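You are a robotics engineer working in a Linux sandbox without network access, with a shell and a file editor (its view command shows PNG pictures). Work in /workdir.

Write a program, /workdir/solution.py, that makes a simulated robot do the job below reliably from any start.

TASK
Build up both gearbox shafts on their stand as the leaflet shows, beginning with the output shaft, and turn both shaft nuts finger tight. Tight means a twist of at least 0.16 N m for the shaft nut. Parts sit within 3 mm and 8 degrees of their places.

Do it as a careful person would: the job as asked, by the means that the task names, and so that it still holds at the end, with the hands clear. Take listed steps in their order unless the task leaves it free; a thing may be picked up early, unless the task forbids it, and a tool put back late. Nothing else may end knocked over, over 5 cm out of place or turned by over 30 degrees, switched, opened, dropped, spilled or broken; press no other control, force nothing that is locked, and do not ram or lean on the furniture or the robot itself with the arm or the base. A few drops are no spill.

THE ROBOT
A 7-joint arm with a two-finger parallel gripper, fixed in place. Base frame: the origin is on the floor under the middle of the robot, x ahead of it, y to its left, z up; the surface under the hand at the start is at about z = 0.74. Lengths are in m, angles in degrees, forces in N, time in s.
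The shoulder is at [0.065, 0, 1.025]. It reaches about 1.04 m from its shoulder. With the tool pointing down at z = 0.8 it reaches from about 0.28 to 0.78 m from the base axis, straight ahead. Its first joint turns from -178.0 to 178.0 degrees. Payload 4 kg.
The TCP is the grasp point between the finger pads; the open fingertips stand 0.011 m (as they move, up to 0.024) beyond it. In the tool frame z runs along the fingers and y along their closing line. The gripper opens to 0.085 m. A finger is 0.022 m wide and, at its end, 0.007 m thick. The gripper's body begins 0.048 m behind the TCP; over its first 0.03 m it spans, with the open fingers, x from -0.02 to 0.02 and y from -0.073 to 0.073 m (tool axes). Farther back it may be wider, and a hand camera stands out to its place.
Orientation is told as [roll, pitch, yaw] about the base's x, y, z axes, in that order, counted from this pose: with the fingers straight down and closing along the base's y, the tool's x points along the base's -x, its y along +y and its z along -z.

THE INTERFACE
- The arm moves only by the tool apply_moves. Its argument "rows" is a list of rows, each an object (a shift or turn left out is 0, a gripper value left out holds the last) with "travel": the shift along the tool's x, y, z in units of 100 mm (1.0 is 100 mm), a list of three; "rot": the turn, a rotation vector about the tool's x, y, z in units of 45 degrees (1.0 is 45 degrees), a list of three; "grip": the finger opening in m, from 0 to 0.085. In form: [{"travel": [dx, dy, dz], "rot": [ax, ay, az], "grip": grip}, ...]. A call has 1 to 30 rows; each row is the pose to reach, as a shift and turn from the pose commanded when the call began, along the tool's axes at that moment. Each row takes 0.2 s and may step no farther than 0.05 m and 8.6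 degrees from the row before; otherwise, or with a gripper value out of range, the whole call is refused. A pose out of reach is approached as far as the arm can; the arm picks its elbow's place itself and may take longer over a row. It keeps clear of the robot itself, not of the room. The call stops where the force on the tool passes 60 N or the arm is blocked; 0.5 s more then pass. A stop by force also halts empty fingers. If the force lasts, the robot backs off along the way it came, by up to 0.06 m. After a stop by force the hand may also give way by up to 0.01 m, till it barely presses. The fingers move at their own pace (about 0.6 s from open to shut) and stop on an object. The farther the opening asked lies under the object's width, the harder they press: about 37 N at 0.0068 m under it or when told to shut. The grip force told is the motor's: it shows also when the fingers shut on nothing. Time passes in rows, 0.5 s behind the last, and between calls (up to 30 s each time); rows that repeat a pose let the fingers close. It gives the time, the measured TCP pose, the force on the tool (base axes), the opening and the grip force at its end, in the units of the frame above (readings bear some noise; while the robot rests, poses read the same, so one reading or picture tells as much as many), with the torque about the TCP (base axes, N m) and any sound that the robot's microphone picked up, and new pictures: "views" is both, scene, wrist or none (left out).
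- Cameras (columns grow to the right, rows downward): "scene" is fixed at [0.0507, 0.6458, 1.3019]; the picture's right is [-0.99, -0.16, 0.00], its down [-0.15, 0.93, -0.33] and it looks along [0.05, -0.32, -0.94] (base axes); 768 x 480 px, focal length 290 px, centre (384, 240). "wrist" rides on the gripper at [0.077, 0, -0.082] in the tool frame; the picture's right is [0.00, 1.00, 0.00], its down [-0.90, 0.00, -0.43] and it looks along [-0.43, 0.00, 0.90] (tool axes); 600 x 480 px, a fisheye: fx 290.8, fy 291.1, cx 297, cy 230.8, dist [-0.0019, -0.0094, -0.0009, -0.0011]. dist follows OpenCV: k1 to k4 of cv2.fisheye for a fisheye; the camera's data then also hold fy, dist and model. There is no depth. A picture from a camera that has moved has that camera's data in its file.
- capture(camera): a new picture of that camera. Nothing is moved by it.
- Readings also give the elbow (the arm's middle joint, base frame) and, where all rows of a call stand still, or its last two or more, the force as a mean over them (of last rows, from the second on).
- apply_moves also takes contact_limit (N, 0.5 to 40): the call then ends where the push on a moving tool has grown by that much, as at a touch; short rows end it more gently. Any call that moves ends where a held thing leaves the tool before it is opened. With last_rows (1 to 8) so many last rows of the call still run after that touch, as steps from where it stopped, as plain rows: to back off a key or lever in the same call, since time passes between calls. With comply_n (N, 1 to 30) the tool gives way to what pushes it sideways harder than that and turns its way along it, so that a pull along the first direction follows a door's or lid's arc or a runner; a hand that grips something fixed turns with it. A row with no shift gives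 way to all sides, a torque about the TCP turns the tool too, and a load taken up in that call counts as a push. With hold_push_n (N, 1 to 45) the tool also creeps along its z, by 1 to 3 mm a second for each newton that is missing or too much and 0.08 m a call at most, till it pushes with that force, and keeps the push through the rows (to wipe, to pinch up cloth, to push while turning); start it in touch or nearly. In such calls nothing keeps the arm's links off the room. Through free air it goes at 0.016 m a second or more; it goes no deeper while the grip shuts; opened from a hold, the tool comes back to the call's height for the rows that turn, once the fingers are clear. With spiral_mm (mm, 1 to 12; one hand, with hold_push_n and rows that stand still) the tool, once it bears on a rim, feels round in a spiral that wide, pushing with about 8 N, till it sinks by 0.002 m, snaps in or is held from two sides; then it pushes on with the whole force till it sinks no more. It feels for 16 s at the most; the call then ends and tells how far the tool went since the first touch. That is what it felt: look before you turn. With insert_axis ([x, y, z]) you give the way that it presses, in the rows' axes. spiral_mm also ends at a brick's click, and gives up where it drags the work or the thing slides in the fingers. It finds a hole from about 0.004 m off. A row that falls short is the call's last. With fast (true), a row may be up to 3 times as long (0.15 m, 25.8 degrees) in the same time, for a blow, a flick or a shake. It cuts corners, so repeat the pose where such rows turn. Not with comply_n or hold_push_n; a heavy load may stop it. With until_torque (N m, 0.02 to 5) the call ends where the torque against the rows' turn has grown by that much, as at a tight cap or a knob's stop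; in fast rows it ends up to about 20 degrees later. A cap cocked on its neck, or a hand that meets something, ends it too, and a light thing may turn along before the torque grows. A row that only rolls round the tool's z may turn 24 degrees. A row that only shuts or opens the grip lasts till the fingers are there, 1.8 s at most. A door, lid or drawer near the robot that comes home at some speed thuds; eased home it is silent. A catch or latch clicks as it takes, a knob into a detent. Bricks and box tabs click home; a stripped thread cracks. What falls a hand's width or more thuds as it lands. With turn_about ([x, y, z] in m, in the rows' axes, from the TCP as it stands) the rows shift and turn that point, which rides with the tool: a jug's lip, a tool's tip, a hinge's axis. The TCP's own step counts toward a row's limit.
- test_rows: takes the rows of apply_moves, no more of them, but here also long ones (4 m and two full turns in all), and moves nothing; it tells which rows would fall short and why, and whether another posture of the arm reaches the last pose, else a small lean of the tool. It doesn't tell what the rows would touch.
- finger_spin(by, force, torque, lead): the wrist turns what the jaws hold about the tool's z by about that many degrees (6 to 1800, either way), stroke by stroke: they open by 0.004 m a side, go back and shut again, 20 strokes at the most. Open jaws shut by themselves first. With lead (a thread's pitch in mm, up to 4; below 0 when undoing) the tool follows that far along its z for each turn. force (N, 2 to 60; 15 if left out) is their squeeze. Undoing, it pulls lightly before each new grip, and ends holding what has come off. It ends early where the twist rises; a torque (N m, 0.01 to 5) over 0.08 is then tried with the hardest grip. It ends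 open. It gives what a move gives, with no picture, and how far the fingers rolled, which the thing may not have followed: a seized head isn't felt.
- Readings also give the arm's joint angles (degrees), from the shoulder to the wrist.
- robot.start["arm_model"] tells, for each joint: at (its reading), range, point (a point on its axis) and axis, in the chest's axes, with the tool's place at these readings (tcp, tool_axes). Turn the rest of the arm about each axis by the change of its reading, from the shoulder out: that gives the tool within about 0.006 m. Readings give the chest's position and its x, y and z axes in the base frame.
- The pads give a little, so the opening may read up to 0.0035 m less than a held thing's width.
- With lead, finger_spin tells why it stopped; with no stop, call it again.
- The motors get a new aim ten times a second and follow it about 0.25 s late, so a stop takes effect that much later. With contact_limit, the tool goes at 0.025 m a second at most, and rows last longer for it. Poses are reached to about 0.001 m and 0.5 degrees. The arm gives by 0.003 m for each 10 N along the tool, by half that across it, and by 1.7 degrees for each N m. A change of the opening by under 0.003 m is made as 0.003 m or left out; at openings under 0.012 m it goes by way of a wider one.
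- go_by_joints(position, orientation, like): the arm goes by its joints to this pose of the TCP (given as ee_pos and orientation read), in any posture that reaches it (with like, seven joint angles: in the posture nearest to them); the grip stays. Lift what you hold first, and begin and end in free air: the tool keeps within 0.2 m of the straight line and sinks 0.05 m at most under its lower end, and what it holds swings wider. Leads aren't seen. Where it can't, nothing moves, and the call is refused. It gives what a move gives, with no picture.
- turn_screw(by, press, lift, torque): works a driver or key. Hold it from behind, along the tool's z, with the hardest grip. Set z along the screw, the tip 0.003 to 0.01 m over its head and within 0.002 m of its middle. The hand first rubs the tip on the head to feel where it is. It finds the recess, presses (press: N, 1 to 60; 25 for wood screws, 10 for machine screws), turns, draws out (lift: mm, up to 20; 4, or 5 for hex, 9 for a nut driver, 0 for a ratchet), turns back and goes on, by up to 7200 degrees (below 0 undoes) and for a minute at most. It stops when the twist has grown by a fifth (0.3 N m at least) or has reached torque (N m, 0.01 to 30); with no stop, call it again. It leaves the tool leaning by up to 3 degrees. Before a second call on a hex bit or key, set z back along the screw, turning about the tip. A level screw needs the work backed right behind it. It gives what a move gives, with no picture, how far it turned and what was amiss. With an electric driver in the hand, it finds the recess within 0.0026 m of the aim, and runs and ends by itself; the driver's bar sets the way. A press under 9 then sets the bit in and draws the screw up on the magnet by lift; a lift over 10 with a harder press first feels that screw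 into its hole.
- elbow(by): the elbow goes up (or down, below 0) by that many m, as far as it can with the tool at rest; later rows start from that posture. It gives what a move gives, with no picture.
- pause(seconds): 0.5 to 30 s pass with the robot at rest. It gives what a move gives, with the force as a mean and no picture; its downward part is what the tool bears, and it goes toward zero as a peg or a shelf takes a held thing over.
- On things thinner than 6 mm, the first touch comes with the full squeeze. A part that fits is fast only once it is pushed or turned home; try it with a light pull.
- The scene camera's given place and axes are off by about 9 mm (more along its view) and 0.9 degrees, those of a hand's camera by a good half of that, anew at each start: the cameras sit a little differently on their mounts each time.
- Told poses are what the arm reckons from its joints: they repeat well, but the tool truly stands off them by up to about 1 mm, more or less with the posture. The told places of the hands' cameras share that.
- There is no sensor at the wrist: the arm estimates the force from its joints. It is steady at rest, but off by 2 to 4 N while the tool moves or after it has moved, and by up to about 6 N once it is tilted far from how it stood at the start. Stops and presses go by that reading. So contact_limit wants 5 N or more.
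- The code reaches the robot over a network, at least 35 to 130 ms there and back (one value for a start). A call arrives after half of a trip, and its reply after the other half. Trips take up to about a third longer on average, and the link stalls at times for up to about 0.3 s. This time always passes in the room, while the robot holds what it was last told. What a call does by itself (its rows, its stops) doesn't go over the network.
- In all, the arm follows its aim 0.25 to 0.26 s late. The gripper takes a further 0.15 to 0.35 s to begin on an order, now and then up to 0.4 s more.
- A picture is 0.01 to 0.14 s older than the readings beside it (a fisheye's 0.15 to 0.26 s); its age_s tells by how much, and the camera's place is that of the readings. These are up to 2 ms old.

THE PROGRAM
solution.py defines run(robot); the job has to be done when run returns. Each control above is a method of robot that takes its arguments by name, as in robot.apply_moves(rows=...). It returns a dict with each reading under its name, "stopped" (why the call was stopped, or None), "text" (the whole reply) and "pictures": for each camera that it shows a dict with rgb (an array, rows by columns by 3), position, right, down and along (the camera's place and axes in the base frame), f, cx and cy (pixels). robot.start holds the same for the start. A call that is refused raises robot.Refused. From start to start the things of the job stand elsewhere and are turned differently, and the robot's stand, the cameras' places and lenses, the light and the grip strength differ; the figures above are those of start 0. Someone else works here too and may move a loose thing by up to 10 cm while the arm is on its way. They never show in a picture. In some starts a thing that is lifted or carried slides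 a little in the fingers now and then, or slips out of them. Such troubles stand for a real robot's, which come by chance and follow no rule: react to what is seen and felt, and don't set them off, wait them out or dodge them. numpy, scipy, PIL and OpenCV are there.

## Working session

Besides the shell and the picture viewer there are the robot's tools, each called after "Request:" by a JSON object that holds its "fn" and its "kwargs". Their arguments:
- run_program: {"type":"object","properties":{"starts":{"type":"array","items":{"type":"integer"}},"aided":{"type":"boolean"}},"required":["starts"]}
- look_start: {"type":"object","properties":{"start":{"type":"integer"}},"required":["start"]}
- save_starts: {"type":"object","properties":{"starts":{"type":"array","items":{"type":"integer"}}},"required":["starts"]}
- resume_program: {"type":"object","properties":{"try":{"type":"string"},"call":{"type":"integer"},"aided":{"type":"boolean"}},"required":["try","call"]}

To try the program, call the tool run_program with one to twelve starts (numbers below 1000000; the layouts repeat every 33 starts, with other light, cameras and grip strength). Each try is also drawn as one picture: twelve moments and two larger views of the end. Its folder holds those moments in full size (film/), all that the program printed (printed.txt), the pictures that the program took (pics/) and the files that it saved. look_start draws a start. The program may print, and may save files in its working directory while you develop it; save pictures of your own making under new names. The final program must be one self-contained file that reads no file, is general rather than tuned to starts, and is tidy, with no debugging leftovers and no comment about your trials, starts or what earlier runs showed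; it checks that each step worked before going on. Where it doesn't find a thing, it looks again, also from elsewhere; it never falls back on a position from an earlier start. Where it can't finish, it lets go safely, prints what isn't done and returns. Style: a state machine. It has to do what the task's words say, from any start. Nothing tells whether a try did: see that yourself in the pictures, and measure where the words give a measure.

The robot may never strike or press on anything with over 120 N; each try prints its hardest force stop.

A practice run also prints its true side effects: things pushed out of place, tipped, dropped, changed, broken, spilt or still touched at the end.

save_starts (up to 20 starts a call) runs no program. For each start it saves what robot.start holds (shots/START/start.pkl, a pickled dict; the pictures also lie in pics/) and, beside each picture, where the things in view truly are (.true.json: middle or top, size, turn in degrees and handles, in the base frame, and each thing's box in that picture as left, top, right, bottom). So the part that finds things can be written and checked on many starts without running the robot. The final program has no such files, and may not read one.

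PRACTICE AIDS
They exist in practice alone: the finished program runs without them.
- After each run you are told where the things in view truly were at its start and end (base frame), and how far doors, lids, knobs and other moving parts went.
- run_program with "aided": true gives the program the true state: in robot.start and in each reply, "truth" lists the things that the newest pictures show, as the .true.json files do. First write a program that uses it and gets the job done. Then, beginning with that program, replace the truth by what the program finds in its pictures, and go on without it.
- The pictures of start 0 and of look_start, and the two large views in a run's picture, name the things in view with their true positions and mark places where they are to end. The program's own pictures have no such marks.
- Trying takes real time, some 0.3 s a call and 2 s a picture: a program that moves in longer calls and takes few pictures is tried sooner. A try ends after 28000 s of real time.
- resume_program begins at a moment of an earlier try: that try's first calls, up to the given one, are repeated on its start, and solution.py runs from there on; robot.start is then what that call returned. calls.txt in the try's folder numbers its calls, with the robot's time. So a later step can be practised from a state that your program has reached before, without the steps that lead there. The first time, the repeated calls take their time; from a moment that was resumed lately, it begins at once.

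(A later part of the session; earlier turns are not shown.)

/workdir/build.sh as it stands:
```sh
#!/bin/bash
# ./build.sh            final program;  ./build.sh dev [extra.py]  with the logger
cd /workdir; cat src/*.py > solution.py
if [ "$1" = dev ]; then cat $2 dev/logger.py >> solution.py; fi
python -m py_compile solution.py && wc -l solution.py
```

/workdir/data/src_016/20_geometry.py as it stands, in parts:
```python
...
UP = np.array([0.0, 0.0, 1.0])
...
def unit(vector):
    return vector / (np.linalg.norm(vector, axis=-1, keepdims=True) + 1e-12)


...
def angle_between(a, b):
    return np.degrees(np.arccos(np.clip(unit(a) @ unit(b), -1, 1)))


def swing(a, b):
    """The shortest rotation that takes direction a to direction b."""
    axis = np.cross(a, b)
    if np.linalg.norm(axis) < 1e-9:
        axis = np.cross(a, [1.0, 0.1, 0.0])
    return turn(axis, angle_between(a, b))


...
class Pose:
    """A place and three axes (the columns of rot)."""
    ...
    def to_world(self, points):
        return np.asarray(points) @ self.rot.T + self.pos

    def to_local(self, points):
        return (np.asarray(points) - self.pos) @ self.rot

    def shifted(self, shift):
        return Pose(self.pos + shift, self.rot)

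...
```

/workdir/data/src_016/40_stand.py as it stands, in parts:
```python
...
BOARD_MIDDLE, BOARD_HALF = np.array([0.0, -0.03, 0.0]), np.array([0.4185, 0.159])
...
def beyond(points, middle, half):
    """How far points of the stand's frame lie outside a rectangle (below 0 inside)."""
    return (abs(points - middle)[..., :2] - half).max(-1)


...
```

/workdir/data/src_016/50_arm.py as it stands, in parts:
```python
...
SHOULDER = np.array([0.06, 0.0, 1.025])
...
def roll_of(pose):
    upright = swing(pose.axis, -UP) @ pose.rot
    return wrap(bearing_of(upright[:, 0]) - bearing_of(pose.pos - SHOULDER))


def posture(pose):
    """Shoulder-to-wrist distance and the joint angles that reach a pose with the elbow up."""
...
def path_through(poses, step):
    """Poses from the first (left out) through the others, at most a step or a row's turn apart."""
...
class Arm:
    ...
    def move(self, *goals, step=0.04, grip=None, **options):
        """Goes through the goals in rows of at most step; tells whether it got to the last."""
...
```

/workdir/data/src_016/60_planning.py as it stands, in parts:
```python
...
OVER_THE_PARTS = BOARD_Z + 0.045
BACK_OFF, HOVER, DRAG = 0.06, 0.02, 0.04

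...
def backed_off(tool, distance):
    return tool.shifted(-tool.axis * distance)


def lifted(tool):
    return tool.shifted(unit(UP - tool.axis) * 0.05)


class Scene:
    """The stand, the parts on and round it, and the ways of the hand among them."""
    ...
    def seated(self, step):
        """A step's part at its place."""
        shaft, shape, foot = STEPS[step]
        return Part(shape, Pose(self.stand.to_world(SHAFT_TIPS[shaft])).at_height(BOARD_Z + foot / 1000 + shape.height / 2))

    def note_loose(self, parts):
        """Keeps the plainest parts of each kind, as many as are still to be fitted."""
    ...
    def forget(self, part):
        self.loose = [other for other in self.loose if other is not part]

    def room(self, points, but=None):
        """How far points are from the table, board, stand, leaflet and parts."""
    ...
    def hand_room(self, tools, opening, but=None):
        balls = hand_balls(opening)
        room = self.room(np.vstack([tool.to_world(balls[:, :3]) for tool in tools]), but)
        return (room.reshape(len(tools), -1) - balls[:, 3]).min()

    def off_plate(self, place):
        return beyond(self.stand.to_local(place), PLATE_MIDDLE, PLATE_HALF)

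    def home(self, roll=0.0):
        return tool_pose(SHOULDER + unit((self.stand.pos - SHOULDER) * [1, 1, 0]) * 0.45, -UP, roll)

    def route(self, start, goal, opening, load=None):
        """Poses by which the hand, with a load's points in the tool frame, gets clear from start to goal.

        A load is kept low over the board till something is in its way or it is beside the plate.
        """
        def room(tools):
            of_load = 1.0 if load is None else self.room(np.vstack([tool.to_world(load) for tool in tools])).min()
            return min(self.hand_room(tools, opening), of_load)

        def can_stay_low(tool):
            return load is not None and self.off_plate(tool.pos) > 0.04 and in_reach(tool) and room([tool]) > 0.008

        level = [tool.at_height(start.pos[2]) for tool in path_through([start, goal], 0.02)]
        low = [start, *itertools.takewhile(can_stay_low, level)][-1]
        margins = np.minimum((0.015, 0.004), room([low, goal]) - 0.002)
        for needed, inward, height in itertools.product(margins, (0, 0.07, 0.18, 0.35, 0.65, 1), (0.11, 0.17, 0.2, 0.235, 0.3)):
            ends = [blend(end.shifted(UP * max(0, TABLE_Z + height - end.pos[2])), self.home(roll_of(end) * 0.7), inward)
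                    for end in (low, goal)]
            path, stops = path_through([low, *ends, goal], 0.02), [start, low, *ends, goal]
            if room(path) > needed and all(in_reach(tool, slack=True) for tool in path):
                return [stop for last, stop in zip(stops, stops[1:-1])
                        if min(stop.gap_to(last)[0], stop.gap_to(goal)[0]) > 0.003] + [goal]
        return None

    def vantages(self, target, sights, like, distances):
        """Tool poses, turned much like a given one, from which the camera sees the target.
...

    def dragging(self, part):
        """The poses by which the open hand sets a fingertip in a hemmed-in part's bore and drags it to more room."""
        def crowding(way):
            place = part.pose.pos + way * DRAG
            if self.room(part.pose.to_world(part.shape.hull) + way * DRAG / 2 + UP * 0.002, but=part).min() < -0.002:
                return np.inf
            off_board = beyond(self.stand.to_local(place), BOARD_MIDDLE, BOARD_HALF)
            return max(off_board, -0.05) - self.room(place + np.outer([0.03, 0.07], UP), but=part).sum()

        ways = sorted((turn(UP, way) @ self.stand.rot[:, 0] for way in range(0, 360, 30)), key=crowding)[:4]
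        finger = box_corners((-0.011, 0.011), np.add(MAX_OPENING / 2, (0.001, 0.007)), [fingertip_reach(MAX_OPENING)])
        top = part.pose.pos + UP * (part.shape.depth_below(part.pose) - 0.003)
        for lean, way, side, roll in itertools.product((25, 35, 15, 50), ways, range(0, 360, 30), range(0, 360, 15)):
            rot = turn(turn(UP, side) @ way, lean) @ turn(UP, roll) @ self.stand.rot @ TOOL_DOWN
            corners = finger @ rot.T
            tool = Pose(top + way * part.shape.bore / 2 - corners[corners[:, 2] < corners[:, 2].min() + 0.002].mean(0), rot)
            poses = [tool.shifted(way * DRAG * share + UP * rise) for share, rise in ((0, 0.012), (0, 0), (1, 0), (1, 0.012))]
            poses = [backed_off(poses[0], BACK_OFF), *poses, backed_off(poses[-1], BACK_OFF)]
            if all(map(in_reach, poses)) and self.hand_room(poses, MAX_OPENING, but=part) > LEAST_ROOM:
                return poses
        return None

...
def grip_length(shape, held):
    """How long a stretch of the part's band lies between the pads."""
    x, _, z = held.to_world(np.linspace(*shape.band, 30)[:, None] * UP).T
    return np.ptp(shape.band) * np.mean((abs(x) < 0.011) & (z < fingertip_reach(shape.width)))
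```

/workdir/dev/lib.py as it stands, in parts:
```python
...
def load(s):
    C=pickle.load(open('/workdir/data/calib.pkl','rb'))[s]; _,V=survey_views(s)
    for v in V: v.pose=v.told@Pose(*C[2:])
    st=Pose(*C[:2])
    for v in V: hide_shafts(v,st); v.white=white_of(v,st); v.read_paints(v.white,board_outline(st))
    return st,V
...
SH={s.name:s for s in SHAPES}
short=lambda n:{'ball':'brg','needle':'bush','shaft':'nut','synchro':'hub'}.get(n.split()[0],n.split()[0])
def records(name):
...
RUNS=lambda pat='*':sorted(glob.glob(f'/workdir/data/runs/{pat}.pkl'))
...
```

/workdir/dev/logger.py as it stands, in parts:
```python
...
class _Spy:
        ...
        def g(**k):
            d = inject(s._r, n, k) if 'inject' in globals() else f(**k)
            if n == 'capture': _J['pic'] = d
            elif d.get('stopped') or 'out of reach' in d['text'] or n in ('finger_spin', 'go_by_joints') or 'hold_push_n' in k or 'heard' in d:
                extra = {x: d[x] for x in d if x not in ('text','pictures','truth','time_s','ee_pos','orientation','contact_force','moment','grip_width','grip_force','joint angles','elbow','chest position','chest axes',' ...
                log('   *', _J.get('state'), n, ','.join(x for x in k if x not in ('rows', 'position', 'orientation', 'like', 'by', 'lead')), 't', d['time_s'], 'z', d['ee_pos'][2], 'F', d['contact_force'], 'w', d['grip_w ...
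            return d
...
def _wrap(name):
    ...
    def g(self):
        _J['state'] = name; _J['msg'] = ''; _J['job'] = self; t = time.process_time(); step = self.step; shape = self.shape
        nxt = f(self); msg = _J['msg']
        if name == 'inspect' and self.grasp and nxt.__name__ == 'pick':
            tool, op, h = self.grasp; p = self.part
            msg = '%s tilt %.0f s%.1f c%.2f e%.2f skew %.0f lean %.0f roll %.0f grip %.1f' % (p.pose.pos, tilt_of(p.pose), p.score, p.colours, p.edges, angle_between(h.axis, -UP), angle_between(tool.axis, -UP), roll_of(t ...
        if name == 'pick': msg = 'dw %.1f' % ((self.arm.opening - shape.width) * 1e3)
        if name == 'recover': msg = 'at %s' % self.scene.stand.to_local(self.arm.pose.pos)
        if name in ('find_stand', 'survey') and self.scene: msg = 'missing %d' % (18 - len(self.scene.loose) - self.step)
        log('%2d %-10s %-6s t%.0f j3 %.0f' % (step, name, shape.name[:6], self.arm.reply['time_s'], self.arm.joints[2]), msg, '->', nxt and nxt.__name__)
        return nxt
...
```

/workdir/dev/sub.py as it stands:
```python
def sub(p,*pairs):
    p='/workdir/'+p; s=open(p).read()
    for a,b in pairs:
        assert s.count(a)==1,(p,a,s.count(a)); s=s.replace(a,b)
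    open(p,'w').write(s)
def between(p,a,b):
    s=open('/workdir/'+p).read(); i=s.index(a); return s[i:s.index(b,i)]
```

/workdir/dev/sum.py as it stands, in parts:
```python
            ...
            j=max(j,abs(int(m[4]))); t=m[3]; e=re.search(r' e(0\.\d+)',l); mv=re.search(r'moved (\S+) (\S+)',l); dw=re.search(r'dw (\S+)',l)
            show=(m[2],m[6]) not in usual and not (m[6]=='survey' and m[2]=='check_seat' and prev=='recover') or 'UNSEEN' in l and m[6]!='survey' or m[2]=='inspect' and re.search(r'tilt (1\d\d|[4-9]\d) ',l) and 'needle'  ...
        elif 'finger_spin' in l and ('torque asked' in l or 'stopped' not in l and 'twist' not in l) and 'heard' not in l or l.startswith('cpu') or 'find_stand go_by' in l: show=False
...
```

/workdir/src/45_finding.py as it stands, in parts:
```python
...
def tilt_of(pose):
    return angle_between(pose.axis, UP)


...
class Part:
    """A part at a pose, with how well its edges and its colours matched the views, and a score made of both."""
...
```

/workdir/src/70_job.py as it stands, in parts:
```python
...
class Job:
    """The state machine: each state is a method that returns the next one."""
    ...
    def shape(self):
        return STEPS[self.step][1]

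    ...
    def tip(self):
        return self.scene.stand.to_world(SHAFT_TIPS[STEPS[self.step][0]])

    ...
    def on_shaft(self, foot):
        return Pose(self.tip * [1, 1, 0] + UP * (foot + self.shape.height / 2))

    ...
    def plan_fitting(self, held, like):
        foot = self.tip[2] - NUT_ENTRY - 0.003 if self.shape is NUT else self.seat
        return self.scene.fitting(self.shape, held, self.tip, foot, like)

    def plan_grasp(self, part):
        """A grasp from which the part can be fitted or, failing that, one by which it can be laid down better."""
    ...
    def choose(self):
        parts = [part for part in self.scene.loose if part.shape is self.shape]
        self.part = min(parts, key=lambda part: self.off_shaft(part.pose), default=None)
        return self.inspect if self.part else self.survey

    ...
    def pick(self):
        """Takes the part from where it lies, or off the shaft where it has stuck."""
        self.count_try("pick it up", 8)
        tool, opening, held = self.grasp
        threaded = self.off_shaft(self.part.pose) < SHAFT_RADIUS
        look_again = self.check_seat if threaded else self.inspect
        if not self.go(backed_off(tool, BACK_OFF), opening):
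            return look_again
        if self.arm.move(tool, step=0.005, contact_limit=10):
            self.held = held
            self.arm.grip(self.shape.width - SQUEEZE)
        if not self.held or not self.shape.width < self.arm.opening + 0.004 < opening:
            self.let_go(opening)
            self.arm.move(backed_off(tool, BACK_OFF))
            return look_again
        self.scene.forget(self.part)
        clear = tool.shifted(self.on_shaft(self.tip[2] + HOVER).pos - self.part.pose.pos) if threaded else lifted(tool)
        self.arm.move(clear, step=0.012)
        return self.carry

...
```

View /workdir/pics/m.png

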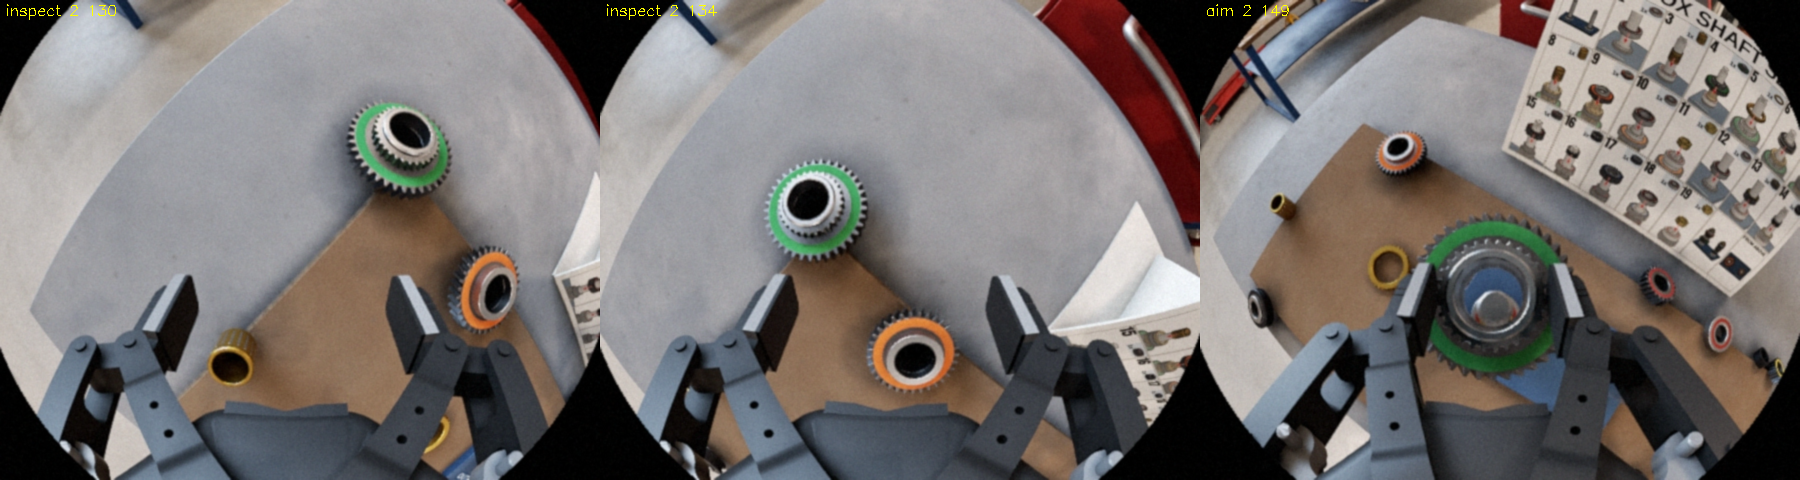

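```bash
cd /workdir && cp -r src data/src_018 && cat > /tmp/p.py <<'E'
exec(open('/workdir/dev/sub.py').read())
sub('src/60_planning.py',
('''    def off_plate(self, place):''','''    def way_room(self, tools, opening, load):
        """The least room on a way, for the hand and for a load's points in the tool frame."""
        of_load = 1.0 if load is None else self.room(np.vstack([tool.to_world(load) for tool in tools])).min()
        return min(self.hand_room(tools, opening), of_load)

    def off_plate(self, place):'''),
('''        """Poses by which the hand, with a load's points in the tool frame, gets clear from start to goal.
''','''        """Poses by which the hand and its load get clear from start to goal.
'''),
('''        def room(tools):
            of_load = 1.0 if load is None else self.room(np.vstack([tool.to_world(load) for tool in tools])).min()
            return min(self.hand_room(tools, opening), of_load)
''','''        def room(tools):
            return self.way_room(tools, opening, load)
'''),
('''    def dragging(self, part):''','''    def lifting(self, shape, tool, held):
        """Poses by which a part is taken up, and where there is room, brought level and in from the board's edge."""
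        free, inner = tool.shifted(UP * 0.018), BOARD_HALF - 0.06
        local = (self.stand.to_local(tool.pos) - BOARD_MIDDLE)[:2]
        inward = self.stand.rot[:, :2] @ (np.clip(local, -inner, inner) - local)
        level = swing((tool @ held).axis, UP) if tilt_of(tool @ held) < 50 else np.eye(3)
        for share, rot in itertools.product((1, 0.5, 0), (level, np.eye(3))):
            raised = Pose(tool.pos + UP * LIFT + inward * share, rot @ tool.rot)
            way = [free] + path_through([free, raised], 0.01)
            if all(map(in_reach, way)) and self.way_room(way, shape.width, held.to_world(shape.hull)) > 0.003:
                return [free, raised]
        return [lifted(tool)]

    def dragging(self, part):'''),
('BACK_OFF, HOVER, DRAG = 0.06, 0.02, 0.04','BACK_OFF, LIFT, HOVER, DRAG = 0.06, 0.05, 0.02, 0.04'),
('unit(UP - tool.axis) * 0.05','unit(UP - tool.axis) * LIFT'))
sub('src/70_job.py',
('''        clear = tool.shifted(self.on_shaft(self.tip[2] + HOVER).pos - self.part.pose.pos) if threaded else lifted(tool)
        self.arm.move(clear, step=0.012)
''','''        off_the_shaft = tool.shifted(self.on_shaft(self.tip[2] + HOVER).pos - self.part.pose.pos)
        self.arm.move(*([off_the_shaft] if threaded else self.scene.lifting(self.shape, tool, held)), step=0.012)
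'''))
E
python /tmp/p.py
cat > dev/a8.py <<'E'
# planning benchmark over the recorded layouts
exec(open('/workdir/dev/lib.py').read())
from multiprocessing import Pool
cv2.setNumThreads(1)
if not os.path.exists('/workdir/data/layouts.pkl') or 'new' in sys.argv:
    F={}
    for f in RUNS('0[1-9]*'):
        r=next(r for r in records(f) if r['state']=='inspect')
        if len(r['loose'])==18: F[int(r['run'].split('_')[1])%33]=(r['stand'].pos,r['stand'].rot,[x[:3] for x in r['loose']])
    pickle.dump(F,open('/workdir/data/layouts.pkl','wb')); print(sorted(F))
F=pickle.load(open('/workdir/data/layouts.pkl','rb'))
def one(s):
    p,R,L=F[s]; st=Pose(p,R); sc=Scene(st,0); sc.note_loose([Part(SH[n],Pose(p,R)) for n,p,R in L]); out=[]
    job=Job.__new__(Job); job.scene=sc; cur=sc.home()
    for job.step in range(18):
        sh=job.shape; job.choose(); part=job.part; t=time.process_time(); g=job.plan_grasp(part)
        tag='%2d %2d %-6s %s r%.2f tilt %2.0f'%(s,job.step,short(sh.name),st.to_local(part.pose.pos)[:2].round(2),np.hypot(*(part.pose.pos-SHOULDER)[:2]),tilt_of(part.pose))
        fit=g and job.plan_fitting(g[2],g[0])
        if not fit: out.append((tag+' NO PLAN %s'%bool(g),0,0,0,0,0,0)); sc.forget(part)
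        else:
            tool,op,held=g; va=sc.vantages(part.pose.pos,[(8,22),(22,-18)],tool,(.17,.22,.28,.34)); pre=backed_off(tool,BACK_OFF)
            r=[bool(va) and sc.route(cur,va[0],.085),bool(va) and sc.route(va[0],va[1],.085),bool(va) and sc.route(va[1],pre,op),[tool]]
            sc.forget(part); r.append(sc.lifting(sh,tool,held) if hasattr(sc,'lifting') else [lifted(tool)]); up=r[-1][-1]
            r.append(sc.route(up,fit[0],sh.width,held.to_world(sh.hull[::5]))); r.append([fit[1],fit[0]])
            v2=sc.vantages(job.on_shaft(job.seat).pos,[(36,0)],fit[0],.15+.04*np.arange(4)); r.append(bool(v2) and sc.route(fit[0],v2[0],.085))
            path=path_through([cur]+sum((x or [] for x in r),[]),.02); J=np.array([posture(q)[1] for q in path])
            tag+=' skew %2.0f lean %2.0f roll %4.0f>%4.0f grip %4.1f'%(angle_between(held.axis,-UP),angle_between(tool.axis,-UP),roll_of(tool),roll_of(fit[0]),grip_length(sh,held)*1e3)+('' if all(r) else ' NOROUTE %s'%[bool(x) for x in r])
            out.append((tag,J[:,5].min(),abs(J[:,4]).max(),beyond(st.to_local((up@held).pos),BOARD_MIDDLE,BOARD_HALF),tilt_of(up@held),time.process_time()-t,angle_between(held.axis,-UP)))
            cur=v2[0] if v2 else fit[0]
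        sc.built.append(sc.seated(job.step))
    return out
O=sum(Pool(2).map(one,sorted(F)),[]); n=0
for o in O:
    if (o[1]<25 or 'NO' in o[0] or o[3]>0) and (n:=n+1)<=int(os.environ.get('N',30)): print('%s bend %.0f twist %.0f edge %.3f tilt %.0f %.1fs'%o[:6])
A=np.array([o[1:] for o in O]); print(len(A),'bend<25',(A[:,0]<25).sum(),'<15',(A[:,0]<15).sum(),'twist>100',(A[:,1]>100).sum(),'edge>-.02',(A[:,2]>-.02).sum(),'tilted',((A[:,3]>5)&(A[:,3]<50)).sum(),'time',A[:,4].mean(),A[:,4].max(),'skews',np.unique(A[:,5].round(),return_counts=True))
E
time python dev/a8.py new
```

```text
[0, 1, 2, 4, 5, 6, 7, 8, 9, 10, 11, 12, 13, 14, 15, 16, 17, 18, 19, 20, 21, 22, 23, 24, 25, 26, 27, 28, 29, 30, 31, 32]
 0  0 brg    [-0.17 -0.08] r0.50 tilt  0 skew  0 lean  0 roll    2>   2 grip 13.5 bend 19 twist 6 edge -0.112 tilt 0 0.3s
 0 12 spacer [ 0.03 -0.15] r0.37 tilt  0 skew  0 lean  0 roll   -4>  -3 grip 14.4 bend 25 twist 1 edge -0.060 tilt 0 0.3s
 0 14 spacer [ 0.21 -0.2 ] r0.35 tilt 33 skew 16 lean 17 roll   26>  15 grip 13.3 bend 11 twist 118 edge -0.055 tilt 0 0.2s
 1  2 green  [-0.18  0.11] r0.68 tilt 179 NO PLAN False bend 0 twist 0 edge 0.000 tilt 0 0.0s
 1  7 orange [-0.32  0.15] r0.75 tilt 22 skew 35 lean 13 roll  -21> -11 grip 17.0 bend 9 twist 97 edge -0.055 tilt 0 0.2s
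 1 10 brg    [-0.    0.14] r0.70 tilt 18 skew 25 lean  7 roll    4>   3 grip 14.0 bend 16 twist 6 edge -0.022 tilt 18 0.4s
 2  5 baulk  [-0.37 -0.19] r0.48 tilt 25 skew  0 lean 25 roll  -43> -19 grip  7.2 bend 23 twist 70 edge -0.060 tilt 0 0.2s
 2 10 brg    [0.43 0.1 ] r0.81 tilt 20 skew 35 lean 20 roll  -27> -17 grip 11.5 bend 14 twist 127 edge -0.051 tilt 0 0.4s
 2 15 blue   [0.11 0.13] r0.70 tilt 24 skew 25 lean 10 roll  -13>  -7 grip 17.4 bend 18 twist 11 edge -0.028 tilt 24 0.2s
 4  3 baulk  [-0.27  0.14] r0.79 tilt 17 skew 35 lean 18 roll  -25>  -9 grip  7.8 bend 8 twist 115 edge -0.050 tilt 0 0.3s
 4  7 orange [-0.4   0.15] r0.86 tilt 20 skew 45 lean 27 roll  -16> -19 grip 17.0 bend 13 twist 123 edge -0.054 tilt 0 0.3s
 4  8 brg    [-0.28 -0.19] r0.50 tilt 26 skew  0 lean 26 roll  -28> -18 grip 13.5 bend 21 twist 73 edge -0.060 tilt 0 0.2s
 4 11 yellow [ 0.18 -0.2 ] r0.42 tilt 30 skew  8 lean 22 roll   21>  14 grip 16.8 bend 11 twist 125 edge -0.058 tilt 0 0.3s
 4 13 red    [ 0.32 -0.2 ] r0.48 tilt 25 skew  0 lean 25 roll   42>  25 grip 16.2 bend 17 twist 85 edge -0.060 tilt 0 0.3s
 4 14 spacer [0.43 0.08] r0.77 tilt 33 skew 35 lean 11 roll  -44> -26 grip 14.4 bend 22 twist 70 edge -0.050 tilt 0 0.3s
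 4 15 blue   [ 0.04 -0.2 ] r0.39 tilt 24 skew  8 lean 16 roll   -2>  -6 grip 16.8 bend 3 twist 143 edge -0.063 tilt 24 0.2s
 5  8 brg    [-0.1 -0.2] r0.35 tilt 22 skew  8 lean 14 roll   -0>  -2 grip 13.5 bend 9 twist 90 edge -0.058 tilt 0 0.2s
 5  9 nut    [0.23 0.14] r0.71 tilt 43 skew 45 lean 21 roll   -2>   8 grip 14.0 bend 9 twist 142 edge -0.064 tilt 43 0.2s
 5 14 spacer [0.43 0.02] r0.70 tilt 24 skew 25 lean  1 roll  -52> -28 grip 14.9 bend 25 twist 36 edge -0.053 tilt 0 0.2s
 5 15 blue   [0.43 0.1 ] r0.76 tilt 20 skew 25 lean  9 roll  -39> -18 grip 17.4 bend 21 twist 31 edge -0.055 tilt 0 0.2s
 5 16 brg    [-0.28  0.15] r0.74 tilt 18 skew 25 lean  7 roll  -25>  -8 grip 14.0 bend 20 twist 31 edge -0.054 tilt 0 0.3s
 6  6 bush   [-0.31  0.17] r0.74 tilt 90 skew 60 lean 30 roll  -33> -77 grip 24.0 bend 18 twist 45 edge -0.053 tilt 90 0.2s
 6 12 spacer [-0.01 -0.19] r0.31 tilt  0 skew  0 lean  0 roll   -2>  -1 grip 14.4 bend 18 twist 1 edge -0.060 tilt 0 0.3s
 6 14 spacer [0.35 0.14] r0.72 tilt 37 skew 45 lean 19 roll    4> -33 grip 16.0 bend 22 twist 104 edge -0.059 tilt 37 0.3s
 6 15 blue   [ 0.11 -0.18] r0.33 tilt  0 skew  0 lean  0 roll    3>  -1 grip 16.2 bend 19 twist 0 edge -0.060 tilt 0 0.2s
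 6 17 nut    [0.42 0.11] r0.74 tilt 38 skew 35 lean 29 roll  -13>  -3 grip 10.3 bend 3 twist 140 edge -0.050 tilt 0 0.2s
 7  0 brg    [-0.11  0.14] r0.67 tilt 24 skew 25 lean  8 roll    5>   3 grip 14.0 bend 14 twist 8 edge -0.026 tilt 24 0.3s
 7  4 hub    [0.02 0.14] r0.66 tilt 27 skew 35 lean 10 roll   13>  13 grip 15.0 bend 11 twist 124 edge -0.024 tilt 27 0.3s
 8 10 brg    [ 0.05 -0.18] r0.32 tilt  0 skew  0 lean  0 roll    5>   0 grip 12.0 bend 19 twist 1 edge -0.060 tilt 0 0.3s
 8 14 spacer [0.17 0.14] r0.64 tilt 30 skew 35 lean  5 roll    6>   9 grip 16.0 bend 8 twist 138 edge -0.062 tilt 30 0.2s
576 bend<25 135 <15 64 twist>100 53 edge>-.02 10 tilted 33 time 0.2521540661770833 0.4990685589999977 skews (array([ 0.,  8., 16., 25., 35., 45., 60., 75.]), array([414,  42,  24,  32,  25,  18,  19,   2]))
real	1m16.728s
user	2m27.853s
sys	0m0.750s
```

```bash
cd /workdir && N=600 python dev/a8.py | grep "NO" | cut -c1-170; python - <<'E'
exec(open('/workdir/dev/sub.py').read())
sub('dev/logger.py',("self.arm.joints[2]), msg,","self.arm.joints[2]), msg + (' FLIP' if self.arm.joints[5] < -15 else ''),"))
sub('dev/sum.py',("or 'UNSEEN' in l and","or 'FLIP' in l and m[2] in('check_seat','inspect') or 'UNSEEN' in l and"))
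E
./build.sh dev
```

```text
 1  2 green  [-0.18  0.11] r0.68 tilt 179 NO PLAN False bend 0 twist 0 edge 0.000 tilt 0 0.0s
1545 solution.py
```

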